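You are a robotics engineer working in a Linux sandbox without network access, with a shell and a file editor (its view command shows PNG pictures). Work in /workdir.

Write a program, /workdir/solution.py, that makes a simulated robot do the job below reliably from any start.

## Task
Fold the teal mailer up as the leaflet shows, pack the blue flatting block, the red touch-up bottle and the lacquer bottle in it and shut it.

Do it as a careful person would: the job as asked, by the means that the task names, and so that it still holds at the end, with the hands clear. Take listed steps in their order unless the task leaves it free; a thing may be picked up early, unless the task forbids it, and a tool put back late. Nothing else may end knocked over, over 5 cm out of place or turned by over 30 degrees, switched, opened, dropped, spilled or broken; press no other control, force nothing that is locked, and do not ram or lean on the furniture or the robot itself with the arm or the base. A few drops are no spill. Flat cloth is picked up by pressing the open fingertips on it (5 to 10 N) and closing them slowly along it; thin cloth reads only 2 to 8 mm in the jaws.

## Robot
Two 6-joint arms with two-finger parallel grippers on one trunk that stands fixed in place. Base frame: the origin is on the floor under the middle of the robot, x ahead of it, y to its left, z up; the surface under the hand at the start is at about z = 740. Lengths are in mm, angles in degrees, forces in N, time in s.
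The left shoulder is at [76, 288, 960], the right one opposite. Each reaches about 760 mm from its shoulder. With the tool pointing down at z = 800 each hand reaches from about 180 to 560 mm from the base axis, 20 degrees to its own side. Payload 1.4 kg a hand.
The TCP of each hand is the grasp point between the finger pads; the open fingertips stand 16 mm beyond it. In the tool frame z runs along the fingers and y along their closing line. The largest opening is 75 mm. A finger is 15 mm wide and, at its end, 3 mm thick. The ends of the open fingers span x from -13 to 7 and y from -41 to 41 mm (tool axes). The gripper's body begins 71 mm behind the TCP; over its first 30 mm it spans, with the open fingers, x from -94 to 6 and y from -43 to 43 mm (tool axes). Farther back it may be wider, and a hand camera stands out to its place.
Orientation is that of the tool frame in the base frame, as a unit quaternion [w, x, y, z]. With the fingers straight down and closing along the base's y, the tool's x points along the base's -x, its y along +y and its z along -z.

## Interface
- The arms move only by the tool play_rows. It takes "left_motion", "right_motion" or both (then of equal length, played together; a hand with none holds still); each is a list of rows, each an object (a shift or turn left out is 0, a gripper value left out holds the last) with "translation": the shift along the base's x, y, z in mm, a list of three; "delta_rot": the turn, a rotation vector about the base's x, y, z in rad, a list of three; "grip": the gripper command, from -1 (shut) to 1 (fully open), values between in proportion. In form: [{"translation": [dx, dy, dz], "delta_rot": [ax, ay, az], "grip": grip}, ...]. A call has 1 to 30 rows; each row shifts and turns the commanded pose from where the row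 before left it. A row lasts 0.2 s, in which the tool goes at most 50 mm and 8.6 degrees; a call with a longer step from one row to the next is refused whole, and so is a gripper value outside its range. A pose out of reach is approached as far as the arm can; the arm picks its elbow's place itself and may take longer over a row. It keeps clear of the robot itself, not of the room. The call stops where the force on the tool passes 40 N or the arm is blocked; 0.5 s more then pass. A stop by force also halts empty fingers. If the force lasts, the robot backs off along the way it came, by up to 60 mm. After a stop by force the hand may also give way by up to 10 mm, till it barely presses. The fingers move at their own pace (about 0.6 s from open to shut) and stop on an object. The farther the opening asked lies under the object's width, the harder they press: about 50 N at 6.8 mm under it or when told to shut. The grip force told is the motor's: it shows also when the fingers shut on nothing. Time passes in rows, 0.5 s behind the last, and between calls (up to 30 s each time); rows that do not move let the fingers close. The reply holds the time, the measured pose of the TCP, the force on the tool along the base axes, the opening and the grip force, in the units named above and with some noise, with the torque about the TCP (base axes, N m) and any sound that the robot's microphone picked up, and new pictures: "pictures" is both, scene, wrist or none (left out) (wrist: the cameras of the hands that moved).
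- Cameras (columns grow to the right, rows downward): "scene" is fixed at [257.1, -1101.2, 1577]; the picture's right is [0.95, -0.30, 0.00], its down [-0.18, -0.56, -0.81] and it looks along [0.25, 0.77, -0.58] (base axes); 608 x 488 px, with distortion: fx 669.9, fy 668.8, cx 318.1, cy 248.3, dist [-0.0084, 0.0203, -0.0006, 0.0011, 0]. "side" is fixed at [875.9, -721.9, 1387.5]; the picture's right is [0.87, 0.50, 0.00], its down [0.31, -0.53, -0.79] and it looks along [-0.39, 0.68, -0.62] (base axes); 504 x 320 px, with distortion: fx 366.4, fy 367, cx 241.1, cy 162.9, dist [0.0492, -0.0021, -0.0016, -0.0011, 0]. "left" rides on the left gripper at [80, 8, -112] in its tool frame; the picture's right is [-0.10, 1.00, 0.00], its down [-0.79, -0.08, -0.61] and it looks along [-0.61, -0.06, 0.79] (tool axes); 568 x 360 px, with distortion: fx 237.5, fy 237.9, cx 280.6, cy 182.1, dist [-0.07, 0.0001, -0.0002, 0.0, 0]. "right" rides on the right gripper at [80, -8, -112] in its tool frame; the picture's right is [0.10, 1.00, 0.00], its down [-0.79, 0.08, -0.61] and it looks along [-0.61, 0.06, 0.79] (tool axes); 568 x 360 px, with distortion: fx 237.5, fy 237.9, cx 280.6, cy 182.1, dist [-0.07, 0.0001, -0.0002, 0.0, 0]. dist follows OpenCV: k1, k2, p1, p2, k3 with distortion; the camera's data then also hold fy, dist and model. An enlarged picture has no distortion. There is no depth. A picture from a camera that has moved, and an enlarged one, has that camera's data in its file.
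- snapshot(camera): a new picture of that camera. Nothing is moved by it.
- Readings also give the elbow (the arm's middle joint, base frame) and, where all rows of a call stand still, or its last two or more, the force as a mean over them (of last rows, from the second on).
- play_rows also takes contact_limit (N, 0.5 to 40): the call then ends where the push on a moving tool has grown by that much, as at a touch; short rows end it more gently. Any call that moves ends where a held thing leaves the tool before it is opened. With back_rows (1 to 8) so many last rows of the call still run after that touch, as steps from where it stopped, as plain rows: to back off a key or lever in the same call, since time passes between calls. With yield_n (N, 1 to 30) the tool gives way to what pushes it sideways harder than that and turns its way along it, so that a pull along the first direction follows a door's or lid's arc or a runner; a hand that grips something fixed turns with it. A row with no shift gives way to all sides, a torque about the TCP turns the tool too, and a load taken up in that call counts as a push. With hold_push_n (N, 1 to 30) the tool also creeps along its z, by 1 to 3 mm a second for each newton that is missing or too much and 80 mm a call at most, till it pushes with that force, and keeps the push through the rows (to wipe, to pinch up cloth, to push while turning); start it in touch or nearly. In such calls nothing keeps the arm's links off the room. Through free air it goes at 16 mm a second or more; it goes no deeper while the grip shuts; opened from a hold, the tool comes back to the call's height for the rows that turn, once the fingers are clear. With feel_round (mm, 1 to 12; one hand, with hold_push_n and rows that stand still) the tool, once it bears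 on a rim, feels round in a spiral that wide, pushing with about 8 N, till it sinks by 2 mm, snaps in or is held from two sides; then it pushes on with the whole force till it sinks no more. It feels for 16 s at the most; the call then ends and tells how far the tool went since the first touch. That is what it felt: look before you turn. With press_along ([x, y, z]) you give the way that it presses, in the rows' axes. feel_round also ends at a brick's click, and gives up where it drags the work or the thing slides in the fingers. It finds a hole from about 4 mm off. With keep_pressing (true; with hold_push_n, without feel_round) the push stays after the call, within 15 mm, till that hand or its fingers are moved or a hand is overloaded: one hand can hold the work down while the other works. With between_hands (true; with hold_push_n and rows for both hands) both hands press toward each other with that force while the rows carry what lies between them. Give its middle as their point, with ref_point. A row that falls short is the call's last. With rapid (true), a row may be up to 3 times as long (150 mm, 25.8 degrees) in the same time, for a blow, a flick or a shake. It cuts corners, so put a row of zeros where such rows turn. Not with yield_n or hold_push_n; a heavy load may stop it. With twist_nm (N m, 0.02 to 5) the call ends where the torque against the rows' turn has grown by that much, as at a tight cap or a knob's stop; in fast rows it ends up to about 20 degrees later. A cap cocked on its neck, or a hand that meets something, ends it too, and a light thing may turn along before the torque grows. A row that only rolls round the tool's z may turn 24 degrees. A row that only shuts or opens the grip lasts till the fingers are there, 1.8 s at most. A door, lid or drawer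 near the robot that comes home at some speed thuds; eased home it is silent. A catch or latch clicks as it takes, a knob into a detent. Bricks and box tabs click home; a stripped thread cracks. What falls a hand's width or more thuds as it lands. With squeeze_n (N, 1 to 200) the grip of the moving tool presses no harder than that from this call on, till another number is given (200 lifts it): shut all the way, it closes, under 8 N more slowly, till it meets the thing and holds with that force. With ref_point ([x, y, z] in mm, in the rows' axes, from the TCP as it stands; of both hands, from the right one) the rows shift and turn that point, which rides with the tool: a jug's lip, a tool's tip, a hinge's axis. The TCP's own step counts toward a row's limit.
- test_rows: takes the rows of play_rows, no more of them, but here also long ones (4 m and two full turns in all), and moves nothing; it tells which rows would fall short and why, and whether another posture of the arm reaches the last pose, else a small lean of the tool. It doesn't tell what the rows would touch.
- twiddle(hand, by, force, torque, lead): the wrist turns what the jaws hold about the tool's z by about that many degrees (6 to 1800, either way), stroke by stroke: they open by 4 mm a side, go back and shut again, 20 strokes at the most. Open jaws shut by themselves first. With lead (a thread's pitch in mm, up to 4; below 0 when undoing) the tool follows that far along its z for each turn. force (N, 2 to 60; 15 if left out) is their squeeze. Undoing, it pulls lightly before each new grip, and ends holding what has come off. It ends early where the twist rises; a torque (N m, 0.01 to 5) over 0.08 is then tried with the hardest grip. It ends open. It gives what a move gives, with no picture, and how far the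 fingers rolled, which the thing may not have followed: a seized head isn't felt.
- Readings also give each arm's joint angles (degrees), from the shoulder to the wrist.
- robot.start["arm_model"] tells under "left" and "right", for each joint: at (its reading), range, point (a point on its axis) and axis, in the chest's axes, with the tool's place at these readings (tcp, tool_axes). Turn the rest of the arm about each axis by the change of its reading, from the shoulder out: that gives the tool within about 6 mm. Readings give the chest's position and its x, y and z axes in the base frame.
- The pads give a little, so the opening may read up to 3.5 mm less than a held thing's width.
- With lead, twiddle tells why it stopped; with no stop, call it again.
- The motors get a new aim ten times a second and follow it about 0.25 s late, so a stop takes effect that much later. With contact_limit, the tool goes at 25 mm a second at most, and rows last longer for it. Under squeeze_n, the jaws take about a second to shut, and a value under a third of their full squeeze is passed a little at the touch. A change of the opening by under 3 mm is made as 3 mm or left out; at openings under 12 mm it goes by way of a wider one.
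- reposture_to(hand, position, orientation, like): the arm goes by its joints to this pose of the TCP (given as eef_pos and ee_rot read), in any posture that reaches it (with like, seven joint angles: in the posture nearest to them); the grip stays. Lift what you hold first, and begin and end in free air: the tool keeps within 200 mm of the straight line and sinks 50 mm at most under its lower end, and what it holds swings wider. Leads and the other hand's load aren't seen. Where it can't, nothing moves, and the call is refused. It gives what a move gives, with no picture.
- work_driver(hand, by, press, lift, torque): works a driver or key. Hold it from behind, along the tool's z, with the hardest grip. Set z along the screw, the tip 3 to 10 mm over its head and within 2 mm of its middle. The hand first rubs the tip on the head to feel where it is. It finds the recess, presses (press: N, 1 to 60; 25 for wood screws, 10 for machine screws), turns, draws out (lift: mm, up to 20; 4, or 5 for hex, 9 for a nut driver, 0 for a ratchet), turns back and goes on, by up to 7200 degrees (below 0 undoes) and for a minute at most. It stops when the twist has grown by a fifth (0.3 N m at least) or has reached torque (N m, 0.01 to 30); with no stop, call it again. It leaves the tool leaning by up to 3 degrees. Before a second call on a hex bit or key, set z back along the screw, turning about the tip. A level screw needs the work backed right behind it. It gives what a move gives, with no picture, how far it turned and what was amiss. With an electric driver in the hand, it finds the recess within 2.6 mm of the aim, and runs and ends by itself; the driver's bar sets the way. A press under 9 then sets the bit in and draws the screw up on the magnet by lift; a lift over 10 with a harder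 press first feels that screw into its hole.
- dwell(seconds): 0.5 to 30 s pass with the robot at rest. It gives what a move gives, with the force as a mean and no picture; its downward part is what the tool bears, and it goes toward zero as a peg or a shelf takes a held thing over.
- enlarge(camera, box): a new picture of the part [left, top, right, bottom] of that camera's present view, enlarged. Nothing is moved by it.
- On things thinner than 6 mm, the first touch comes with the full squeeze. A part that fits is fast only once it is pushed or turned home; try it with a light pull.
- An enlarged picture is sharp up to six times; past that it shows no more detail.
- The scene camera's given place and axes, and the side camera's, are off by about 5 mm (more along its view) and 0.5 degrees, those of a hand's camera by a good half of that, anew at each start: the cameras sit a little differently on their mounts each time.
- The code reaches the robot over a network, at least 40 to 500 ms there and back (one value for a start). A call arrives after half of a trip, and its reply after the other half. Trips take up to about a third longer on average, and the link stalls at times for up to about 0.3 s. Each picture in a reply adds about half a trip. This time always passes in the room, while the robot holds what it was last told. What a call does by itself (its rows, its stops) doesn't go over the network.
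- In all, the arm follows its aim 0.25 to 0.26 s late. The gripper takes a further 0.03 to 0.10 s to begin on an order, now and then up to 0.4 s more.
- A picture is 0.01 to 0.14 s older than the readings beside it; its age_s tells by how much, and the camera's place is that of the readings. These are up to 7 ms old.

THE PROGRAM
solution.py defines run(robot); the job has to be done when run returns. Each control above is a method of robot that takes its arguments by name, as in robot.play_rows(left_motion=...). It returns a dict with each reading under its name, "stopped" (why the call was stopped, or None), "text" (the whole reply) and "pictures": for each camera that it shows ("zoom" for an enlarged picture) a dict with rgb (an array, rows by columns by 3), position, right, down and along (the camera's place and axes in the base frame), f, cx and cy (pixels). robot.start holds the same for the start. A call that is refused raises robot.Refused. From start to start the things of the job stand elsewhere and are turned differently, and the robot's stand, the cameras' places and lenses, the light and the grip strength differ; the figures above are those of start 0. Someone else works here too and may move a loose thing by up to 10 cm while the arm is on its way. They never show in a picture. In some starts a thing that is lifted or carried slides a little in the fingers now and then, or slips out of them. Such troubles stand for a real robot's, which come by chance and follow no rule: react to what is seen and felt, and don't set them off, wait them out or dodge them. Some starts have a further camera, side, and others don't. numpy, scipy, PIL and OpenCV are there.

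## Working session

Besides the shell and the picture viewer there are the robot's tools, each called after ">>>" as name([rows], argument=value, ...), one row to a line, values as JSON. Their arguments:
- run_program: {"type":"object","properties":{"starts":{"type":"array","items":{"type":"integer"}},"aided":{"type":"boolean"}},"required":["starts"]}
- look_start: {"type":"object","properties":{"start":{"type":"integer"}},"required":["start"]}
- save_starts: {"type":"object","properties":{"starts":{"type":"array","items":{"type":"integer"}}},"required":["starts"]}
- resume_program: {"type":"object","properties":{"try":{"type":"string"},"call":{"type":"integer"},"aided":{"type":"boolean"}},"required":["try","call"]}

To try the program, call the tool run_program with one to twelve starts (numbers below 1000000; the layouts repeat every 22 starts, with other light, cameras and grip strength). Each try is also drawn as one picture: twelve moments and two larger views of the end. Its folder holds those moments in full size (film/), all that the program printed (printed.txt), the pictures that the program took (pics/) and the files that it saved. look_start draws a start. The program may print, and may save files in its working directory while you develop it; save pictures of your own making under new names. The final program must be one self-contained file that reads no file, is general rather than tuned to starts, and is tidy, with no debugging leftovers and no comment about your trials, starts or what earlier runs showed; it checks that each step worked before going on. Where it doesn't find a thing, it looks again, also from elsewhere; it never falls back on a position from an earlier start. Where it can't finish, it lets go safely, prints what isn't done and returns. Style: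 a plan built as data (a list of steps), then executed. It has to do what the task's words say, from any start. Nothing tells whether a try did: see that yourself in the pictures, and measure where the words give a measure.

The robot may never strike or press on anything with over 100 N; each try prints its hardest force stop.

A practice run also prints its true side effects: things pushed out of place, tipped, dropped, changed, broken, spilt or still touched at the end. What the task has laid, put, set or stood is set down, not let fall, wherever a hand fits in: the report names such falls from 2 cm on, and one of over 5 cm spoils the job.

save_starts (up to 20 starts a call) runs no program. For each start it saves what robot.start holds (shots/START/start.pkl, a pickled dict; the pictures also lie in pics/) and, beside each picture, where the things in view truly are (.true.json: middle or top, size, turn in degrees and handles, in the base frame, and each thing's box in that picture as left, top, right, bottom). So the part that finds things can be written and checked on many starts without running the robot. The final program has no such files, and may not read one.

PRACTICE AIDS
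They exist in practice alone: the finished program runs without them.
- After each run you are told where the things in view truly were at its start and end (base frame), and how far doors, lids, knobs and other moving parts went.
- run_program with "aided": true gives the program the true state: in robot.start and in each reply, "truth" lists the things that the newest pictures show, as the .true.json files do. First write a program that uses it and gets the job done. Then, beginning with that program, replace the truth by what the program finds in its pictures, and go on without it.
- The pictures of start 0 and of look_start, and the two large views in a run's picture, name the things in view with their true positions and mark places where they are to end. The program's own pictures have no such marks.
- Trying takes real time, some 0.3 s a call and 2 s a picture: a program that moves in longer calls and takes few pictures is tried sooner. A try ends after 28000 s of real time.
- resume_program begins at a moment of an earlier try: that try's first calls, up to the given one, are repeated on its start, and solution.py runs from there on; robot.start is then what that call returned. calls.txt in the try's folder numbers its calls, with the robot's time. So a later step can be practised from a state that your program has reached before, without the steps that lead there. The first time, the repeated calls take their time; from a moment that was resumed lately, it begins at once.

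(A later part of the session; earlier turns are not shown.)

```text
truly, parts that move: teal mailer left inner wall turns from 90 (shut) to 0 (open) degrees: -0 at the start, -0 to 111.2 on the way, 89.6 at the end; teal mailer left front ear turns from 90 (shut) to 0 (open) degrees: -0 at the start, -9.1 to 152.9 on the way, 89.4 at the end; teal mailer left wall top turns from 90 (shut) to 0 (open) degrees: -0 at the start, -0.4 to 98.1 on the way, 89.7 at the end; teal mailer left outer wall turns from 90 (shut) to 0 (open) degrees: -0 at the start, -0.3 to 90.4 on the way, 89.6 at the end; teal mailer right front ear turns from 90 (shut) to 0 (open) degrees: -0 at the start, -9.1 to 152.8 on the way, 89.4 at the end; teal mailer front wall turns from 90 (shut) to 0 (open) degrees: 0 at the start, -16.1 to 139.3 on the way, 89.2 at the end; teal mailer right outer wall turns from 90 (shut) to 0 (open) degrees: -0 at the start, -2.8 to 90.5 on the way, 89.6 at the end; teal mailer right wall top turns from 90 (shut) to 0 (open) degrees: -0 at the start, -1.4 to 98.1 on the way, 93.4 at the end

start 31: the program ran to its end; ended at 1166 s after 665 calls; force stops 0; side effects: none; picture: runs/092_start31/film.png
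truly, at the start (base frame, mm): teal mailer middle [472.0, -108.0, 741.0], turned -73.0 degrees; blue flatting block middle [366.0, -353.0, 750.0], turned -141.0 degrees; teal mailer inside top [476.0, -107.0, 743.0], turned -73.0 degrees; red touch-up bottle middle [492.0, 197.0, 760.0], turned 111.0 degrees; lacquer bottle middle [525.0, 266.0, 760.0], turned 168.0 degrees; teal mailer right front ear middle [426.0, -230.0, 741.0], turned to -0.0 degrees (shut 90.0, open 0.0); teal mailer front wall middle [395.0, -131.0, 741.0], turned to 0.0 degrees (shut 90.0, open 0.0); teal mailer right outer wall middle [506.0, -221.0, 741.0], turned to -0.0 degrees (shut 90.0, open 0.0); teal mailer right wall top middle [517.0, -256.0, 741.0], turned to -0.0 degrees (shut 90.0, open 0.0); teal mailer right inner wall middle [527.0, -289.0, 741.0], turned to -0.0 degrees (shut 90.0, open 0.0); teal mailer left front ear middle [366.0, -31.0, 741.0], turned to -0.0 degrees (shut 90.0, open 0.0); teal mailer right back ear middle [579.0, -185.0, 741.0], turned to 0.0 degrees (shut 90.0, open 0.0); teal mailer back wall middle [551.0, -85.0, 741.0], turned to -0.0 degrees (shut 90.0, open 0.0); teal mailer left outer wall middle [439.0, 6.0, 741.0], turned to -0.0 degrees (shut 90.0, open 0.0); teal mailer left wall top middle [428.0, 40.0, 741.0], turned to -0.0 degrees (shut 90.0, open 0.0); teal mailer left back ear middle [519.0, 15.0, 741.0], turned to 0.0 degrees (shut 90.0, open 0.0)
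truly, at the end (base frame, mm): teal mailer middle [390.0, -11.0, 741.0], turned -97.0 degrees; blue flatting block middle [384.0, -43.0, 753.0], turned 174.0 degrees; teal mailer inside top [394.0, -11.0, 743.0], turned -97.0 degrees; teal mailer right wall top middle [380.0, -93.0, 806.0], turned to 92.8 degrees (shut 90.0, open 0.0); teal mailer left wall top middle [400.0, 71.0, 806.0], turned to 90.5 degrees (shut 90.0, open 0.0); teal mailer right front ear middle [352.0, -89.0, 773.0], turned to 89.4 degrees (shut 90.0, open 0.0); teal mailer right outer wall middle [380.0, -96.0, 774.0], turned to 89.6 degrees (shut 90.0, open 0.0); teal mailer left front ear middle [372.0, 75.0, 773.0], turned to 89.4 degrees (shut 90.0, open 0.0); teal mailer right inner wall middle [380.0, -89.0, 775.0], turned to 86.6 degrees (shut 90.0, open 0.0); teal mailer right lid wing middle [383.0, -85.0, 781.0], turned to 90.4 degrees (shut 90.0, open 0.0); teal mailer left outer wall middle [400.0, 75.0, 774.0], turned to 89.6 degrees (shut 90.0, open 0.0); teal mailer right back ear middle [407.0, -96.0, 772.0], turned to 89.4 degrees (shut 90.0, open 0.0); teal mailer left inner wall middle [399.0, 68.0, 775.0], turned to 88.8 degrees (shut 90.0, open 0.0); teal mailer left lid wing middle [401.0, 63.0, 781.0], turned to 89.1 degrees (shut 90.0, open 0.0); teal mailer left back ear middle [427.0, 68.0, 772.0], turned to 89.4 degrees (shut 90.0, open 0.0); teal mailer lid middle [390.0, -11.0, 804.0], turned to 91.4 degrees (shut 90.0, open 0.0)
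truly, parts that move: teal mailer right front ear turns from 90 (shut) to 0 (open) degrees: -0 at the start, -11.8 to 155.9 on the way, 89.4 at the end; teal mailer front wall turns from 90 (shut) to 0 (open) degrees: 0 at the start, -14.4 to 140.7 on the way, 89.2 at the end; teal mailer right outer wall turns from 90 (shut) to 0 (open) degrees: -0 at the start, -2 to 90.5 on the way, 89.6 at the end; teal mailer right wall top turns from 90 (shut) to 0 (open) degrees: -0 at the start, -0.8 to 96.3 on the way, 92.8 at the end; teal mailer right inner wall turns from 90 (shut) to 0 (open) degrees: -0 at the start, -0 to 112.2 on the way, 86.6 at the end; teal mailer left front ear turns from 90 (shut) to 0 (open) degrees: -0 at the start, -11.8 to 160.3 on the way, 89.4 at the end; teal mailer right back ear turns from 90 (shut) to 0 (open) degrees: 0 at the start, -19.5 to 163.8 on the way, 89.4 at the end; teal mailer back wall turns from 90 (shut) to 0 (open) degrees: -0 at the start, -0.2 to 144.8 on the way, 91.2 at the end

start 32: the program ran to its end; ended at 1447 s after 747 calls; force stops 0; side effects: none; picture: runs/092_start32/film.png
truly, at the start (base frame, mm): teal mailer middle [424.0, -76.0, 741.0], turned 27.0 degrees; blue flatting block middle [459.0, -359.0, 750.0], turned -144.0 degrees; teal mailer inside top [422.0, -72.0, 743.0], turned 27.0 degrees; red touch-up bottle middle [298.0, 211.0, 760.0], turned 175.0 degrees; lacquer bottle middle [546.0, 157.0, 760.0], turned -158.0 degrees; teal mailer left outer wall middle [319.0, -131.0, 741.0], turned to -0.0 degrees (shut 90.0, open 0.0); teal mailer left wall top middle [287.0, -147.0, 741.0], turned to -0.0 degrees (shut 90.0, open 0.0); teal mailer left inner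 wall middle [256.0, -163.0, 741.0], turned to -0.0 degrees (shut 90.0, open 0.0); teal mailer left back ear middle [295.0, -53.0, 741.0], turned to 0.0 degrees (shut 90.0, open 0.0); teal mailer left front ear middle [369.0, -195.0, 741.0], turned to -0.0 degrees (shut 90.0, open 0.0); teal mailer back wall middle [386.0, -4.0, 741.0], turned to -0.0 degrees (shut 90.0, open 0.0); teal mailer left lid wing middle [263.0, 21.0, 741.0], turned to 0.0 degrees (shut 90.0, open 0.0); teal mailer front wall middle [461.0, -148.0, 741.0], turned to 0.0 degrees (shut 90.0, open 0.0); teal mailer lid middle [349.0, 67.0, 741.0], turned to -0.0 degrees (shut 90.0, open 0.0); teal mailer tuck flap middle [314.0, 135.0, 741.0], turned to -0.0 degrees (shut 90.0, open 0.0); teal mailer right lid wing middle [437.0, 112.0, 741.0], turned to 0.0 degrees (shut 90.0, open 0.0)
truly, at the end (base frame, mm): teal mailer middle [386.0, -7.0, 741.0], turned -93.0 degrees; blue flatting block middle [380.0, -56.0, 753.0], turned 180.0 degrees; teal mailer inside top [390.0, -7.0, 743.0], turned -93.0 degrees; lacquer bottle middle [409.0, -10.0, 763.0], turned -155.0 degrees; teal mailer right wall top middle [382.0, -90.0, 806.0], turned to 91.6 degrees (shut 90.0, open 0.0); teal mailer left wall top middle [391.0, 75.0, 807.0], turned to 90.1 degrees (shut 90.0, open 0.0); teal mailer right front ear middle [354.0, -88.0, 773.0], turned to 89.4 degrees (shut 90.0, open 0.0); teal mailer right outer wall middle [381.0, -93.0, 774.0], turned to 89.6 degrees (shut 90.0, open 0.0); teal mailer left front ear middle [363.0, 77.0, 773.0], turned to 89.4 degrees (shut 90.0, open 0.0); teal mailer right inner wall middle [382.0, -86.0, 775.0], turned to 87.8 degrees (shut 90.0, open 0.0); teal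 mailer right lid wing middle [384.0, -82.0, 781.0], turned to 89.8 degrees (shut 90.0, open 0.0); teal mailer left outer wall middle [391.0, 79.0, 774.0], turned to 89.6 degrees (shut 90.0, open 0.0); teal mailer right back ear middle [409.0, -91.0, 772.0], turned to 89.4 degrees (shut 90.0, open 0.0); teal mailer left inner wall middle [390.0, 72.0, 775.0], turned to 89.2 degrees (shut 90.0, open 0.0); teal mailer left lid wing middle [392.0, 66.0, 781.0], turned to 92.9 degrees (shut 90.0, open 0.0); teal mailer left back ear middle [417.0, 74.0, 772.0], turned to 89.4 degrees (shut 90.0, open 0.0)
truly, parts that move: teal mailer left outer wall turns from 90 (shut) to 0 (open) degrees: -0 at the start, -0.3 to 90.5 on the way, 89.6 at the end; teal mailer left wall top turns from 90 (shut) to 0 (open) degrees: -0 at the start, -0.5 to 98.2 on the way, 90.1 at the end; teal mailer left inner wall turns from 90 (shut) to 0 (open) degrees: -0 at the start, -0 to 111.8 on the way, 89.2 at the end; teal mailer left back ear turns from 90 (shut) to 0 (open) degrees: 0 at the start, -26.4 to 159 on the way, 89.4 at the end; teal mailer left front ear turns from 90 (shut) to 0 (open) degrees: -0 at the start, -10 to 159.3 on the way, 89.4 at the end; teal mailer back wall turns from 90 (shut) to 0 (open) degrees: -0 at the start, -0.3 to 147.3 on the way, 91.2 at the end; teal mailer left lid wing turns from 90 (shut) to 0 (open) degrees: 0 at the start, -4.6 to 155.6 on the way, 92.9 at the end; teal mailer front wall turns from 90 (shut) to 0 (open) degrees: 0 at the start, -16 to 139.4 on the way, 89.2 at the end
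Could not shut the lid: the lid stands at 84 degrees

start 33: the program ran to its end; ended at 1054 s after 653 calls; force stops 0; side effects: none; picture: runs/092_start33/film.png
truly, at the start (base frame, mm): teal mailer middle [458.0, -76.0, 741.0], turned 92.0 degrees; blue flatting block middle [619.0, -299.0, 750.0], turned 81.0 degrees; teal mailer inside top [454.0, -77.0, 743.0], turned 92.0 degrees; red touch-up bottle middle [406.0, 179.0, 760.0], turned 166.0 degrees; lacquer bottle middle [324.0, 155.0, 760.0], turned -82.0 degrees; teal mailer left back ear middle [381.0, -183.0, 741.0], turned to 0.0 degrees (shut 90.0, open 0.0); teal mailer left lid wing middle [300.0, -180.0, 741.0], turned to 0.0 degrees (shut 90.0, open 0.0); teal mailer back wall middle [376.0, -79.0, 741.0], turned to -0.0 degrees (shut 90.0, open 0.0); teal mailer lid middle [296.0, -81.0, 741.0], turned to -0.0 degrees (shut 90.0, open 0.0); teal mailer left outer wall middle [461.0, -195.0, 741.0], turned to -0.0 degrees (shut 90.0, open 0.0); teal mailer left wall top middle [462.0, -231.0, 741.0], turned to -0.0 degrees (shut 90.0, open 0.0); teal mailer left inner wall middle [463.0, -266.0, 741.0], turned to -0.0 degrees (shut 90.0, open 0.0); teal mailer right lid wing middle [294.0, 17.0, 741.0], turned to 0.0 degrees (shut 90.0, open 0.0); teal mailer tuck flap middle [220.0, -84.0, 741.0], turned to -0.0 degrees (shut 90.0, open 0.0); teal mailer right back ear middle [374.0, 25.0, 741.0], turned to 0.0 degrees (shut 90.0, open 0.0); teal mailer left front ear middle [541.0, -178.0, 741.0], turned to -0.0 degrees (shut 90.0, open 0.0)
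truly, at the end (base frame, mm): teal mailer middle [467.0, 185.0, 741.0], turned -133.0 degrees; blue flatting block middle [442.0, 149.0, 753.0], turned -41.0 degrees; teal mailer inside top [470.0, 183.0, 743.0], turned -133.0 degrees; red touch-up bottle middle [505.0, 192.0, 763.0], turned 144.0 degrees; lacquer bottle middle [463.0, 188.0, 763.0], turned -98.0 degrees; teal mailer front wall middle [431.0, 219.0, 774.0], turned to 90.4 degrees (shut 90.0, open 0.0); teal mailer tuck flap middle [506.0, 149.0, 930.0], turned to 0.5 degrees (shut 90.0, open 0.0); teal mailer right wall top middle [411.0, 125.0, 806.0], turned to 92.7 degrees (shut 90.0, open 0.0); teal mailer right front ear middle [391.0, 143.0, 772.0], turned to 89.4 degrees (shut 90.0, open 0.0); teal mailer left wall top middle [523.0, 246.0, 806.0], turned to 90.7 degrees (shut 90.0, open 0.0); teal mailer left front ear middle [503.0, 264.0, 772.0], turned to 89.4 degrees (shut 90.0, open 0.0); teal mailer lid middle [505.0, 150.0, 854.0], turned to -1.5 degrees (shut 90.0, open 0.0); teal mailer right inner wall middle [413.0, 128.0, 775.0], turned to 86.7 degrees (shut 90.0, open 0.0); teal mailer right outer wall middle [408.0, 122.0, 774.0], turned to 89.6 degrees (shut 90.0, open 0.0); teal mailer left inner wall middle [521.0, 243.0, 775.0], turned to 88.6 degrees (shut 90.0, open 0.0); teal mailer left outer wall middle [526.0, 248.0, 774.0], turned to 89.6 degrees (shut 90.0, open 0.0)
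truly, parts that move: teal mailer left back ear turns from 90 (shut) to 0 (open) degrees: 0 at the start, -14.8 to 161.2 on the way, 89.4 at the end; teal mailer left lid wing turns from 90 (shut) to 0 (open) degrees: 0 at the start, 0 to 1.3 on the way, 0.8 at the end; teal mailer back wall turns from 90 (shut) to 0 (open) degrees: -0 at the start, -0.3 to 143.3 on the way, 89.4 at the end; teal mailer lid turns from 90 (shut) to 0 (open) degrees: -0 at the start, -6.1 to 14.6 on the way, -1.5 at the end; teal mailer left outer wall turns from 90 (shut) to 0 (open) degrees: -0 at the start, -0.4 to 90.4 on the way, 89.6 at the end; teal mailer left wall top turns from 90 (shut) to 0 (open) degrees: -0 at the start, -0.4 to 98.7 on the way, 90.7 at the end; teal mailer left inner wall turns from 90 (shut) to 0 (open) degrees: -0 at the start, -0 to 109.5 on the way, 88.6 at the end; teal mailer right lid wing turns from 90 (shut) to 0 (open) degrees: 0 at the start, 0 to 7.1 on the way, 1.3 at the end
Could not fold the left wing in: the right hand missed the front wall
Could not fold the left wing in: the right hand missed the front wall
Could not fold the left wing in: the right hand missed the front wall

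start 34: the program ran to its end; ended at 1414 s after 726 calls; force stops 0; side effects: none; picture: runs/092_start34/film.png
truly, at the start (base frame, mm): teal mailer middle [462.0, -78.0, 741.0], turned 50.0 degrees; blue flatting block middle [377.0, -349.0, 750.0], turned -22.0 degrees; teal mailer inside top [459.0, -76.0, 743.0], turned 50.0 degrees; red touch-up bottle middle [548.0, 189.0, 760.0], turned 120.0 degrees; lacquer bottle middle [368.0, 246.0, 760.0], turned 55.0 degrees; teal mailer tuck flap middle [281.0, 76.0, 741.0], turned to -0.0 degrees (shut 90.0, open 0.0); teal mailer lid middle [339.0, 26.0, 741.0], turned to -0.0 degrees (shut 90.0, open 0.0); teal mailer right lid wing middle [403.0, 101.0, 741.0], turned to 0.0 degrees (shut 90.0, open 0.0); teal mailer back wall middle [400.0, -25.0, 741.0], turned to -0.0 degrees (shut 90.0, open 0.0); teal mailer left lid wing middle [276.0, -49.0, 741.0], turned to 0.0 degrees (shut 90.0, open 0.0); teal mailer right back ear middle [469.0, 53.0, 741.0], turned to 0.0 degrees (shut 90.0, open 0.0); teal mailer left inner wall middle [339.0, -222.0, 741.0], turned to -0.0 degrees (shut 90.0, open 0.0); teal mailer left back ear middle [334.0, -105.0, 741.0], turned to 0.0 degrees (shut 90.0, open 0.0); teal mailer left wall top middle [362.0, -196.0, 741.0], turned to -0.0 degrees (shut 90.0, open 0.0); teal mailer left outer wall middle [385.0, -168.0, 741.0], turned to -0.0 degrees (shut 90.0, open 0.0); teal mailer right outer wall middle [539.0, 12.0, 741.0], turned to -0.0 degrees (shut 90.0, open 0.0)
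truly, at the end (base frame, mm): teal mailer middle [387.0, -13.0, 741.0], turned -93.0 degrees; blue flatting block middle [388.0, -58.0, 753.0], turned -1.0 degrees; teal mailer inside top [391.0, -13.0, 743.0], turned -93.0 degrees; red touch-up bottle middle [411.0, 15.0, 763.0], turned 109.0 degrees; lacquer bottle middle [384.0, -14.0, 763.0], turned 57.0 degrees; teal mailer right wall top middle [382.0, -95.0, 806.0], turned to 93.3 degrees (shut 90.0, open 0.0); teal mailer left wall top middle [391.0, 70.0, 806.0], turned to 90.6 degrees (shut 90.0, open 0.0); teal mailer right front ear middle [354.0, -94.0, 773.0], turned to 89.4 degrees (shut 90.0, open 0.0); teal mailer right outer wall middle [382.0, -99.0, 774.0], turned to 89.6 degrees (shut 90.0, open 0.0); teal mailer left front ear middle [363.0, 71.0, 773.0], turned to 89.4 degrees (shut 90.0, open 0.0); teal mailer right inner wall middle [382.0, -92.0, 774.0], turned to 86.0 degrees (shut 90.0, open 0.0); teal mailer right lid wing middle [385.0, -87.0, 781.0], turned to 90.1 degrees (shut 90.0, open 0.0); teal mailer left outer wall middle [391.0, 73.0, 774.0], turned to 89.6 degrees (shut 90.0, open 0.0); teal mailer right back ear middle [409.0, -97.0, 772.0], turned to 89.4 degrees (shut 90.0, open 0.0); teal mailer left inner wall middle [391.0, 66.0, 775.0], turned to 88.8 degrees (shut 90.0, open 0.0); teal mailer left lid wing middle [393.0, 61.0, 781.0], turned to 90.0 degrees (shut 90.0, open 0.0)
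truly, parts that move: teal mailer tuck flap turns from 90 (shut) to 0 (open) degrees: -0 at the start, -0.2 to 121.6 on the way, 88.1 at the end; teal mailer lid turns from 90 (shut) to 0 (open) degrees: -0 at the start, -8.6 to 91.5 on the way, 91.5 at the end; teal mailer right lid wing turns from 90 (shut) to 0 (open) degrees: 0 at the start, 0 to 152.4 on the way, 90.1 at the end; teal mailer back wall turns from 90 (shut) to 0 (open) degrees: -0 at the start, -0.4 to 144.4 on the way, 91.2 at the end; teal mailer left lid wing turns from 90 (shut) to 0 (open) degrees: 0 at the start, 0 to 153.5 on the way, 90 at the end; teal mailer right back ear turns from 90 (shut) to 0 (open) degrees: 0 at the start, -18.4 to 158.9 on the way, 89.4 at the end; teal mailer left inner wall turns from 90 (shut) to 0 (open) degrees: -0 at the start, -0 to 109.9 on the way, 88.8 at the end; teal mailer left back ear turns from 90 (shut) to 0 (open) degrees: 0 at the start, -18.4 to 159.7 on the way, 89.4 at the end

start 35: the program ran to its end; ended at 1126 s after 632 calls; force stops 0; side effects: none; picture: runs/092_start35/film.png
truly, at the start (base frame, mm): teal mailer middle [490.0, -190.0, 741.0], turned 18.0 degrees; blue flatting block middle [388.0, -441.0, 750.0], turned 165.0 degrees; teal mailer inside top [489.0, -186.0, 743.0], turned 18.0 degrees; red touch-up bottle middle [367.0, 334.0, 760.0], turned -107.0 degrees; lacquer bottle middle [287.0, 248.0, 760.0], turned 97.0 degrees; teal mailer tuck flap middle [415.0, 36.0, 741.0], turned to -0.0 degrees (shut 90.0, open 0.0); teal mailer left lid wing middle [346.0, -68.0, 741.0], turned to 0.0 degrees (shut 90.0, open 0.0); teal mailer left back ear middle [366.0, -147.0, 741.0], turned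 to 0.0 degrees (shut 90.0, open 0.0); teal mailer left inner wall middle [310.0, -249.0, 741.0], turned to -0.0 degrees (shut 90.0, open 0.0); teal mailer left wall top middle [343.0, -238.0, 741.0], turned to -0.0 degrees (shut 90.0, open 0.0); teal mailer lid middle [439.0, -37.0, 741.0], turned to -0.0 degrees (shut 90.0, open 0.0); teal mailer left outer wall middle [377.0, -227.0, 741.0], turned to -0.0 degrees (shut 90.0, open 0.0); teal mailer back wall middle [464.0, -112.0, 741.0], turned to -0.0 degrees (shut 90.0, open 0.0); teal mailer left front ear middle [416.0, -299.0, 741.0], turned to -0.0 degrees (shut 90.0, open 0.0); teal mailer right lid wing middle [533.0, -6.0, 741.0], turned to 0.0 degrees (shut 90.0, open 0.0); teal mailer front wall middle [515.0, -267.0, 741.0], turned to 0.0 degrees (shut 90.0, open 0.0)
truly, at the end (base frame, mm): teal mailer middle [468.0, 192.0, 741.0], turned -133.0 degrees; blue flatting block middle [439.0, 160.0, 753.0], turned 139.0 degrees; teal mailer inside top [471.0, 189.0, 743.0], turned -133.0 degrees; red touch-up bottle middle [498.0, 203.0, 763.0], turned -100.0 degrees; lacquer bottle middle [466.0, 192.0, 763.0], turned 105.0 degrees; teal mailer front wall middle [432.0, 225.0, 774.0], turned to 90.0 degrees (shut 90.0, open 0.0); teal mailer tuck flap middle [508.0, 155.0, 930.0], turned to 0.7 degrees (shut 90.0, open 0.0); teal mailer right wall top middle [412.0, 131.0, 806.0], turned to 93.7 degrees (shut 90.0, open 0.0); teal mailer right front ear middle [391.0, 150.0, 772.0], turned to 89.4 degrees (shut 90.0, open 0.0); teal mailer left wall top middle [524.0, 253.0, 807.0], turned to 90.3 degrees (shut 90.0, open 0.0); teal mailer left front ear middle [503.0, 271.0, 772.0], turned to 89.4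 degrees (shut 90.0, open 0.0); teal mailer lid middle [506.0, 157.0, 854.0], turned to -1.4 degrees (shut 90.0, open 0.0); teal mailer right inner wall middle [414.0, 134.0, 774.0], turned to 85.7 degrees (shut 90.0, open 0.0); teal mailer right outer wall middle [409.0, 129.0, 774.0], turned to 89.6 degrees (shut 90.0, open 0.0); teal mailer left inner wall middle [521.0, 250.0, 775.0], turned to 89.1 degrees (shut 90.0, open 0.0); teal mailer right lid wing middle [439.0, 85.0, 853.0], turned to 1.3 degrees (shut 90.0, open 0.0)
truly, parts that move: teal mailer tuck flap turns from 90 (shut) to 0 (open) degrees: -0 at the start, -0 to 1.5 on the way, 0.7 at the end; teal mailer left lid wing turns from 90 (shut) to 0 (open) degrees: 0 at the start, 0 to 1.2 on the way, 0.7 at the end; teal mailer left back ear turns from 90 (shut) to 0 (open) degrees: 0 at the start, -21.3 to 154.5 on the way, 89.4 at the end; teal mailer left inner wall turns from 90 (shut) to 0 (open) degrees: -0 at the start, -0 to 111.9 on the way, 89.1 at the end; teal mailer left wall top turns from 90 (shut) to 0 (open) degrees: -0 at the start, -0.4 to 98.1 on the way, 90.3 at the end; teal mailer lid turns from 90 (shut) to 0 (open) degrees: -0 at the start, -4.8 to 12.7 on the way, -1.4 at the end; teal mailer left outer wall turns from 90 (shut) to 0 (open) degrees: -0 at the start, -0.2 to 90.4 on the way, 89.6 at the end; teal mailer back wall turns from 90 (shut) to 0 (open) degrees: -0 at the start, -0.3 to 145.5 on the way, 89.1 at the end
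Could not fold the left wing in: the right hand missed the front wall
Could not fold the left wing in: the right hand missed the front wall
Could not fold the left wing in: the right hand missed the front wall

start 36: the program ran to its end; ended at 1388 s after 668 calls; force stops 0; side effects: none; picture: runs/092_start36/film.png
truly, at the start (base frame, mm): teal mailer middle [458.0, 71.0, 741.0], turned -79.0 degrees; blue flatting block middle [619.0, -130.0, 750.0], turned 114.0 degrees; teal mailer inside top [462.0, 71.0, 743.0], turned -79.0 degrees; red touch-up bottle middle [536.0, 385.0, 760.0], turned 117.0 degrees; lacquer bottle middle [636.0, 336.0, 760.0], turned 73.0 degrees; teal mailer left front ear middle [360.0, 158.0, 741.0], turned to -0.0 degrees (shut 90.0, open 0.0); teal mailer left inner wall middle [422.0, 257.0, 741.0], turned to -0.0 degrees (shut 90.0, open 0.0); teal mailer left wall top middle [429.0, 222.0, 741.0], turned to -0.0 degrees (shut 90.0, open 0.0); teal mailer right front ear middle [399.0, -46.0, 741.0], turned to -0.0 degrees (shut 90.0, open 0.0); teal mailer left outer wall middle [435.0, 187.0, 741.0], turned to -0.0 degrees (shut 90.0, open 0.0); teal mailer front wall middle [378.0, 55.0, 741.0], turned to 0.0 degrees (shut 90.0, open 0.0); teal mailer left back ear middle [517.0, 188.0, 741.0], turned to 0.0 degrees (shut 90.0, open 0.0); teal mailer right outer wall middle [480.0, -46.0, 741.0], turned to -0.0 degrees (shut 90.0, open 0.0); teal mailer right wall top middle [487.0, -81.0, 741.0], turned to -0.0 degrees (shut 90.0, open 0.0); teal mailer right inner wall middle [493.0, -115.0, 741.0], turned to -0.0 degrees (shut 90.0, open 0.0); teal mailer back wall middle [538.0, 86.0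, 741.0], turned to -0.0 degrees (shut 90.0, open 0.0)
truly, at the end (base frame, mm): teal mailer middle [422.0, -18.0, 741.0], turned -90.0 degrees; blue flatting block middle [425.0, -52.0, 753.0], turned 5.0 degrees; teal mailer inside top [426.0, -18.0, 743.0], turned -90.0 degrees; red touch-up bottle middle [446.0, 17.0, 763.0], turned 108.0 degrees; lacquer bottle middle [410.0, 22.0, 763.0], turned 71.0 degrees; teal mailer right wall top middle [423.0, -101.0, 806.0], turned to 91.2 degrees (shut 90.0, open 0.0); teal mailer right front ear middle [395.0, -101.0, 773.0], turned to 89.4 degrees (shut 90.0, open 0.0); teal mailer right outer wall middle [423.0, -105.0, 774.0], turned to 89.6 degrees (shut 90.0, open 0.0); teal mailer right inner wall middle [423.0, -97.0, 775.0], turned to 88.2 degrees (shut 90.0, open 0.0); teal mailer right lid wing middle [425.0, -91.0, 781.0], turned to 93.9 degrees (shut 90.0, open 0.0); teal mailer right back ear middle [450.0, -101.0, 772.0], turned to 89.6 degrees (shut 90.0, open 0.0); teal mailer left wall top middle [422.0, 64.0, 806.0], turned to 92.4 degrees (shut 90.0, open 0.0); teal mailer left front ear middle [394.0, 64.0, 773.0], turned to 89.4 degrees (shut 90.0, open 0.0); teal mailer left outer wall middle [422.0, 68.0, 774.0], turned to 89.6 degrees (shut 90.0, open 0.0); teal mailer left inner wall middle [422.0, 60.0, 775.0], turned to 87.0 degrees (shut 90.0, open 0.0); teal mailer left lid wing middle [424.0, 55.0, 781.0], turned to 92.8 degrees (shut 90.0, open 0.0)
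truly, parts that move: teal mailer left front ear turns from 90 (shut) to 0 (open) degrees: -0 at the start, -7.1 to 158.8 on the way, 89.4 at the end; teal mailer left inner wall turns from 90 (shut) to 0 (open) degrees: -0 at the start, -0 to 112.1 on the way, 87 at the end; teal mailer left wall top turns from 90 (shut) to 0 (open) degrees: -0 at the start, -0.4 to 98.5 on the way, 92.4 at the end; teal mailer right front ear turns from 90 (shut) to 0 (open) degrees: -0 at the start, -7.1 to 155.1 on the way, 89.4 at the end; teal mailer left outer wall turns from 90 (shut) to 0 (open) degrees: -0 at the start, -0.3 to 90.5 on the way, 89.6 at the end; teal mailer front wall turns from 90 (shut) to 0 (open) degrees: 0 at the start, -15.5 to 138.4 on the way, 89.2 at the end; teal mailer left back ear turns from 90 (shut) to 0 (open) degrees: 0 at the start, -19.4 to 152.7 on the way, 89.4 at the end; teal mailer right outer wall turns from 90 (shut) to 0 (open) degrees: -0 at the start, -2 to 90.5 on the way, 89.6 at the end

start 37: the program ran to its end; ended at 1184 s after 695 calls; force stops 0; side effects: none; picture: runs/092_start37/film.png
truly, at the start (base frame, mm): teal mailer middle [504.0, -32.0, 741.0], turned 166.0 degrees; blue flatting block middle [511.0, -377.0, 750.0], turned -77.0 degrees; teal mailer inside top [503.0, -36.0, 743.0], turned 166.0 degrees; red touch-up bottle middle [560.0, 169.0, 760.0], turned -161.0 degrees; lacquer bottle middle [433.0, 256.0, 760.0], turned 150.0 degrees; teal mailer right lid wing middle [370.0, -164.0, 741.0], turned to 0.0 degrees (shut 90.0, open 0.0); teal mailer right inner wall middle [320.0, 14.0, 741.0], turned to -0.0 degrees (shut 90.0, open 0.0); teal mailer right back ear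 middle [384.0, -85.0, 741.0], turned to 0.0 degrees (shut 90.0, open 0.0); teal mailer right front ear middle [422.0, 71.0, 741.0], turned to -0.0 degrees (shut 90.0, open 0.0); teal mailer right wall top middle [354.0, 5.0, 741.0], turned to -0.0 degrees (shut 90.0, open 0.0); teal mailer lid middle [465.0, -188.0, 741.0], turned to -0.0 degrees (shut 90.0, open 0.0); teal mailer right outer wall middle [389.0, -3.0, 741.0], turned to -0.0 degrees (shut 90.0, open 0.0); teal mailer tuck flap middle [447.0, -262.0, 741.0], turned to -0.0 degrees (shut 90.0, open 0.0); teal mailer back wall middle [484.0, -111.0, 741.0], turned to -0.0 degrees (shut 90.0, open 0.0); teal mailer front wall middle [523.0, 47.0, 741.0], turned to 0.0 degrees (shut 90.0, open 0.0); teal mailer left lid wing middle [561.0, -211.0, 741.0], turned to 0.0 degrees (shut 90.0, open 0.0)
truly, at the end (base frame, mm): teal mailer middle [395.0, -13.0, 741.0], turned -95.0 degrees; blue flatting block middle [388.0, -48.0, 753.0], turned -5.0 degrees; teal mailer inside top [399.0, -14.0, 743.0], turned -95.0 degrees; red touch-up bottle middle [408.0, 23.0, 763.0], turned -170.0 degrees; lacquer bottle middle [376.0, 12.0, 759.0], turned 178.0 degrees; teal mailer right wall top middle [388.0, -96.0, 806.0], turned to 93.3 degrees (shut 90.0, open 0.0); teal mailer left wall top middle [402.0, 69.0, 807.0], turned to 89.2 degrees (shut 90.0, open 0.0); teal mailer right front ear middle [360.0, -93.0, 773.0], turned to 89.4 degrees (shut 90.0, open 0.0); teal mailer right outer wall middle [387.0, -99.0, 774.0], turned to 89.6 degrees (shut 90.0, open 0.0); teal mailer left front ear middle [374.0, 71.0, 773.0], turned to 89.4 degrees (shut 90.0, open 0.0); teal mailer right inner wall middle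 [388.0, -92.0, 774.0], turned to 86.1 degrees (shut 90.0, open 0.0); teal mailer right lid wing middle [390.0, -87.0, 781.0], turned to 92.7 degrees (shut 90.0, open 0.0); teal mailer left outer wall middle [402.0, 72.0, 774.0], turned to 89.6 degrees (shut 90.0, open 0.0); teal mailer right back ear middle [415.0, -98.0, 772.0], turned to 89.4 degrees (shut 90.0, open 0.0); teal mailer left inner wall middle [402.0, 65.0, 775.0], turned to 90.2 degrees (shut 90.0, open 0.0); teal mailer left lid wing middle [403.0, 61.0, 781.0], turned to 89.3 degrees (shut 90.0, open 0.0)
truly, parts that move: teal mailer right lid wing turns from 90 (shut) to 0 (open) degrees: 0 at the start, 0 to 158.7 on the way, 92.7 at the end; teal mailer right inner wall turns from 90 (shut) to 0 (open) degrees: -0 at the start, -0 to 111.1 on the way, 86.1 at the end; teal mailer right back ear turns from 90 (shut) to 0 (open) degrees: 0 at the start, -15 to 163 on the way, 89.4 at the end; teal mailer right front ear turns from 90 (shut) to 0 (open) degrees: -0 at the start, -7.5 to 156 on the way, 89.4 at the end; teal mailer right wall top turns from 90 (shut) to 0 (open) degrees: -0 at the start, -1.2 to 94.3 on the way, 93.3 at the end; teal mailer lid turns from 90 (shut) to 0 (open) degrees: -0 at the start, -3.8 to 91.5 on the way, 91.2 at the end; teal mailer right outer wall turns from 90 (shut) to 0 (open) degrees: -0 at the start, -2.9 to 90.5 on the way, 89.6 at the end; teal mailer tuck flap turns from 90 (shut) to 0 (open) degrees: -0 at the start, -0 to 137.9 on the way, 88.4 at the end

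start 38: the program ran to its end; ended at 1119 s after 650 calls; force stops 0; side effects: none; picture: runs/092_start38/film.png
truly, at the start (base frame, mm): teal mailer middle [428.0, 36.0, 741.0], turned -67.0 degrees; blue flatting block middle [381.0, -232.0, 750.0], turned 144.0 degrees; teal mailer inside top [431.0, 38.0, 743.0], turned -67.0 degrees; red touch-up bottle middle [603.0, 256.0, 760.0], turned -133.0 degrees; lacquer bottle middle [284.0, 166.0, 760.0], turned 124.0 degrees; teal mailer left inner wall middle [354.0, 211.0, 741.0], turned to -0.0 degrees (shut 90.0, open 0.0); teal mailer left wall top middle [368.0, 179.0, 741.0], turned to -0.0 degrees (shut 90.0, open 0.0); teal mailer left outer wall middle [382.0, 146.0, 741.0], turned to -0.0 degrees (shut 90.0, open 0.0); teal mailer right front ear middle [394.0, -90.0, 741.0], turned to -0.0 degrees (shut 90.0, open 0.0); teal mailer front wall middle [353.0, 5.0, 741.0], turned to 0.0 degrees (shut 90.0, open 0.0); teal mailer left back ear middle [461.0, 163.0, 741.0], turned to 0.0 degrees (shut 90.0, open 0.0); teal mailer left front ear middle [314.0, 101.0, 741.0], turned to -0.0 degrees (shut 90.0, open 0.0); teal mailer right outer wall middle [473.0, -73.0, 741.0], turned to -0.0 degrees (shut 90.0, open 0.0); teal mailer right wall top middle [487.0, -106.0, 741.0], turned to -0.0 degrees (shut 90.0, open 0.0); teal mailer left lid wing middle [538.0, 189.0, 741.0], turned to 0.0 degrees (shut 90.0, open 0.0); teal mailer right inner wall middle [501.0, -138.0, 741.0], turned to -0.0 degrees (shut 90.0, open 0.0)
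truly, at the end (base frame, mm): teal mailer middle [393.0, -11.0, 741.0], turned -92.0 degrees; teal mailer inside top [397.0, -11.0, 743.0], turned -92.0 degrees; red touch-up bottle middle [413.0, 27.0, 763.0], turned -121.0 degrees; lacquer bottle middle [375.0, -3.0, 763.0], turned 141.0 degrees; teal mailer right wall top middle [390.0, -94.0, 806.0], turned to 93.5 degrees (shut 90.0, open 0.0); teal mailer right front ear middle [362.0, -92.0, 773.0], turned to 89.4 degrees (shut 90.0, open 0.0); teal mailer right outer wall middle [389.0, -97.0, 774.0], turned to 89.6 degrees (shut 90.0, open 0.0); teal mailer left wall top middle [397.0, 72.0, 807.0], turned to 90.2 degrees (shut 90.0, open 0.0); teal mailer right inner wall middle [390.0, -90.0, 774.0], turned to 85.8 degrees (shut 90.0, open 0.0); teal mailer right lid wing middle [392.0, -85.0, 781.0], turned to 91.3 degrees (shut 90.0, open 0.0); teal mailer left front ear middle [369.0, 73.0, 773.0], turned to 89.4 degrees (shut 90.0, open 0.0); teal mailer right back ear middle [416.0, -95.0, 772.0], turned to 89.4 degrees (shut 90.0, open 0.0); teal mailer left outer wall middle [397.0, 75.0, 774.0], turned to 89.6 degrees (shut 90.0, open 0.0); teal mailer left inner wall middle [396.0, 68.0, 775.0], turned to 89.2 degrees (shut 90.0, open 0.0); teal mailer left lid wing middle [398.0, 63.0, 781.0], turned to 90.5 degrees (shut 90.0, open 0.0); teal mailer left back ear middle [424.0, 70.0, 772.0], turned to 89.4 degrees (shut 90.0, open 0.0)
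truly, parts that move: teal mailer left inner wall turns from 90 (shut) to 0 (open) degrees: -0 at the start, -0 to 110.8 on the way, 89.2 at the end; teal mailer left wall top turns from 90 (shut) to 0 (open) degrees: -0 at the start, -0.4 to 98.2 on the way, 90.2 at the end; teal mailer left outer wall turns from 90 (shut) to 0 (open) degrees: -0 at the start, -0.5 to 90.4 on the way, 89.6 at the end; teal mailer right front ear turns from 90 (shut) to 0 (open) degrees: -0 at the start, -8 to 155.5 on the way, 89.4 at the end; teal mailer front wall turns from 90 (shut) to 0 (open) degrees: 0 at the start, -15.9 to 138.8 on the way, 89.2 at the end; teal mailer left back ear turns from 90 (shut) to 0 (open) degrees: 0 at the start, -16.3 to 149.3 on the way, 89.4 at the end; teal mailer left front ear turns from 90 (shut) to 0 (open) degrees: -0 at the start, -8 to 156.8 on the way, 89.4 at the end; teal mailer right outer wall turns from 90 (shut) to 0 (open) degrees: -0 at the start, -2.2 to 90.5 on the way, 89.6 at the end

start 41: the program ran to its end; ended at 1144 s after 672 calls; force stops 0; side effects: none; picture: runs/092_start41/film.png
truly, at the start (base frame, mm): teal mailer middle [364.0, -44.0, 741.0], turned -94.0 degrees; blue flatting block middle [562.0, -224.0, 750.0], turned 14.0 degrees; teal mailer inside top [368.0, -44.0, 743.0], turned -94.0 degrees; red touch-up bottle middle [395.0, 326.0, 760.0], turned -77.0 degrees; lacquer bottle middle [241.0, 212.0, 760.0], turned 159.0 degrees; teal mailer left inner wall middle [378.0, 145.0, 741.0], turned to -0.0 degrees (shut 90.0, open 0.0); teal mailer left wall top middle [375.0, 110.0, 741.0], turned to -0.0 degrees (shut 90.0, open 0.0); teal mailer left outer wall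 middle [373.0, 75.0, 741.0], turned to -0.0 degrees (shut 90.0, open 0.0); teal mailer left front ear middle [292.0, 66.0, 741.0], turned to -0.0 degrees (shut 90.0, open 0.0); teal mailer right front ear middle [277.0, -141.0, 741.0], turned to -0.0 degrees (shut 90.0, open 0.0); teal mailer right outer wall middle [356.0, -162.0, 741.0], turned to -0.0 degrees (shut 90.0, open 0.0); teal mailer right wall top middle [353.0, -198.0, 741.0], turned to -0.0 degrees (shut 90.0, open 0.0); teal mailer front wall middle [283.0, -38.0, 741.0], turned to 0.0 degrees (shut 90.0, open 0.0); teal mailer left back ear middle [451.0, 54.0, 741.0], turned to 0.0 degrees (shut 90.0, open 0.0); teal mailer right inner wall middle [351.0, -232.0, 741.0], turned to -0.0 degrees (shut 90.0, open 0.0); teal mailer right back ear middle [436.0, -153.0, 741.0], turned to 0.0 degrees (shut 90.0, open 0.0)
truly, at the end (base frame, mm): teal mailer middle [388.0, -7.0, 741.0], turned -91.0 degrees; teal mailer inside top [392.0, -8.0, 743.0], turned -91.0 degrees; red touch-up bottle middle [406.0, 25.0, 763.0], turned -79.0 degrees; lacquer bottle middle [379.0, -7.0, 763.0], turned -137.0 degrees; teal mailer right wall top middle [387.0, -90.0, 806.0], turned to 92.2 degrees (shut 90.0, open 0.0); teal mailer left wall top middle [390.0, 75.0, 807.0], turned to 89.6 degrees (shut 90.0, open 0.0); teal mailer right front ear middle [359.0, -89.0, 773.0], turned to 89.4 degrees (shut 90.0, open 0.0); teal mailer right outer wall middle [387.0, -93.0, 774.0], turned to 89.6 degrees (shut 90.0, open 0.0); teal mailer left front ear middle [362.0, 76.0, 773.0], turned to 89.4 degrees (shut 90.0, open 0.0); teal mailer right inner wall middle [387.0, -86.0, 775.0], turned to 87.2 degrees (shut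 90.0, open 0.0); teal mailer left outer wall middle [390.0, 79.0, 774.0], turned to 89.6 degrees (shut 90.0, open 0.0); teal mailer right lid wing middle [389.0, -81.0, 781.0], turned to 93.0 degrees (shut 90.0, open 0.0); teal mailer left inner wall middle [390.0, 71.0, 775.0], turned to 89.8 degrees (shut 90.0, open 0.0); teal mailer left lid wing middle [392.0, 66.0, 781.0], turned to 91.2 degrees (shut 90.0, open 0.0); teal mailer left back ear middle [417.0, 75.0, 772.0], turned to 89.4 degrees (shut 90.0, open 0.0); teal mailer lid middle [389.0, -7.0, 804.0], turned to 91.5 degrees (shut 90.0, open 0.0)
truly, parts that move: teal mailer left inner wall turns from 90 (shut) to 0 (open) degrees: -0 at the start, -0 to 111.8 on the way, 89.8 at the end; teal mailer left wall top turns from 90 (shut) to 0 (open) degrees: -0 at the start, -0.4 to 98.1 on the way, 89.6 at the end; teal mailer left outer wall turns from 90 (shut) to 0 (open) degrees: -0 at the start, -0.4 to 90.4 on the way, 89.6 at the end; teal mailer left front ear turns from 90 (shut) to 0 (open) degrees: -0 at the start, -9.1 to 157.3 on the way, 89.4 at the end; teal mailer right front ear turns from 90 (shut) to 0 (open) degrees: -0 at the start, -9.1 to 155.5 on the way, 89.4 at the end; teal mailer right outer wall turns from 90 (shut) to 0 (open) degrees: -0 at the start, -2 to 90.4 on the way, 89.6 at the end; teal mailer right wall top turns from 90 (shut) to 0 (open) degrees: -0 at the start, -0.3 to 95.3 on the way, 92.2 at the end; teal mailer front wall turns from 90 (shut) to 0 (open) degrees: 0 at the start, -13.3 to 139.3 on the way, 89.2 at the end
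```

```bash
cd /workdir; for s in 33 35; do echo "#### $s"; awk '/== step 14/,0' runs/092_start$s/log.txt | cut -c1-260 | sed 's/front=90 back=90 LFE=90 LBE=90 LO=90 LT=90 LI=90 RFE=90 RBE=90 RO=90 RT=90 RI=90//' | head -24; done
```

```text
#### 33
== step 14 pack the lacquer bottle call 551
-- pack [cream] 551
spot cream left 0.67 [529.3 441.2 760. ] 0.00 True T[542, 437, 760] y-37.0 t0
gap 30.9 [529.7 443.1 750.9] 16.8 21 13.9
! moved 559 lacquer [542.0 439.0 760.0] [406.0 -10.0 826.0] 1
! moved 560 lacquer [406.0 -10.0 826.0] [411.0 -12.0 827.0] 1
! moved 561 lacquer [411.0 -12.0 827.0] [411.0 -12.0 783.0] 1
! moved 563 lacquer [412.0 -12.0 783.0] [419.0 -17.0 782.0] 3
SLIP 30.9 [416.1 -21.6 771.5] None
! moved 566 lacquer [422.0 -20.0 782.0] [401.0 2.0 785.0] 6
! moved 567 blue fl [418.0 -46.0 753.0] [437.0 154.0 753.0] 0
! moved 567 red tou [448.0 20.0 763.0] [499.0 197.0 763.0] 0
! moved 567 lacquer [401.0 2.0 785.0] [505.0 338.0 842.0] 5
! moved 568 lacquer [505.0 338.0 842.0] [539.0 441.0 762.0] 5
spot cream left 0.72 [526.4 444.7 760. ] 0.00 True T[539, 440, 760] y-39.0 t0
look 575 [0.95 0.30] [ 455.1 188.1 740. -0. -0. -131.7]  | true [461.0, 190.0, 741.0] y-132.0 t0 back=90 front=90 LT=91 RBE=89 RFE=89 RI=87 RO=90 RT=93
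spot cream left 0.65 [524.3 443.7 760. ] 0.00 True T[539, 440, 760] y-39.0 t0
gap 30.6 [525.4 445.1 750. ] 17.2 21 13.9
! moved 584 lacquer [538.0 443.0 760.0] [450.0 194.0 831.0] 0
! moved 585 lacquer [450.0 194.0 831.0] [460.0 192.0 831.0] 1
! moved 587 lacquer [459.0 192.0 830.0] [454.0 193.0 773.0] 1
! moved 588 lacquer [454.0 193.0 773.0] [454.0 194.0 767.0] 0
! moved 589 lacquer [454.0 194.0 767.0] [461.0 192.0 770.0] 1
! moved 592 blue fl [439.0 153.0 755.0] [442.0 149.0 753.0] 0
#### 35
== step 14 pack the lacquer bottle call 515
-- pack [cream] 515
spot cream left 0.62 [486.5 443.6 760. ] 0.00 True T[506, 430, 760] y167.0 t0
! moved 521 lacquer [506.0 430.0 760.0] [553.0 480.0 760.0] 0
gap 0.00 [488.8 444.8 750. ] 18.6 21 13.9
spot cream left 0.26 [525. 475.1 756. ] 103.0 False T[553, 480, 760] y167.0 t0
spot cream left 0.21 [492.1 49.6 756. ] -39.0 False T[553, 480, 760] y167.0 t0
spot cream left 0.63 [540.9 486.7 760. ] 0.00 True T[553, 480, 760] y167.0 t0
spot cream left 0.70 [529.6 494.7 760. ] 0.00 True T[553, 480, 760] y167.0 t0
spot cream left 0.67 [531.6 494.8 760. ] 0.00 True T[553, 480, 760] y167.0 t0
gap 30.8 [533.2 494.9 750.1] 22.5 21 13.9
! moved 544 lacquer [552.0 483.0 760.0] [394.0 -4.0 831.0] 1
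! moved 545 lacquer [394.0 -4.0 831.0] [399.0 -6.0 831.0] 1
! moved 546 lacquer [399.0 -6.0 831.0] [401.0 -6.0 783.0] 0
SLIP 30.8 [403.4 -7.9 771.1] None
! moved 551 lacquer [407.0 -10.0 782.0] [389.0 8.0 787.0] 5
! moved 552 blue fl [405.0 -37.0 753.0] [436.0 168.0 753.0] 0
! moved 552 red tou [431.0 25.0 763.0] [494.0 208.0 763.0] 0
! moved 552 lacquer [389.0 8.0 787.0] [502.0 336.0 838.0] 4
# 553 stopped in row 19 (left hand): the held thing left the tool; the commanded pose is now the measured one
! moved 553 lacquer [502.0 336.0 838.0] [548.0 476.0 760.0] 0
spot cream left 0.73 [526. 491.2 760. ] 0.00 True T[548, 476, 760] y168.0 t0
look 561 [0.93 0.76] [ 456.2 200.5 740. -0. -0. -132.7]  | true [462.0, 199.0, 741.0] y-134.0 t0 back=89 front=90 LT=90 RBE=89 RFE=89 RI=86 RO=90 RT=94
spot cream left 0.70 [524.6 488.7 760. ] 0.00 True T[548, 476, 760] y168.0 t0
```

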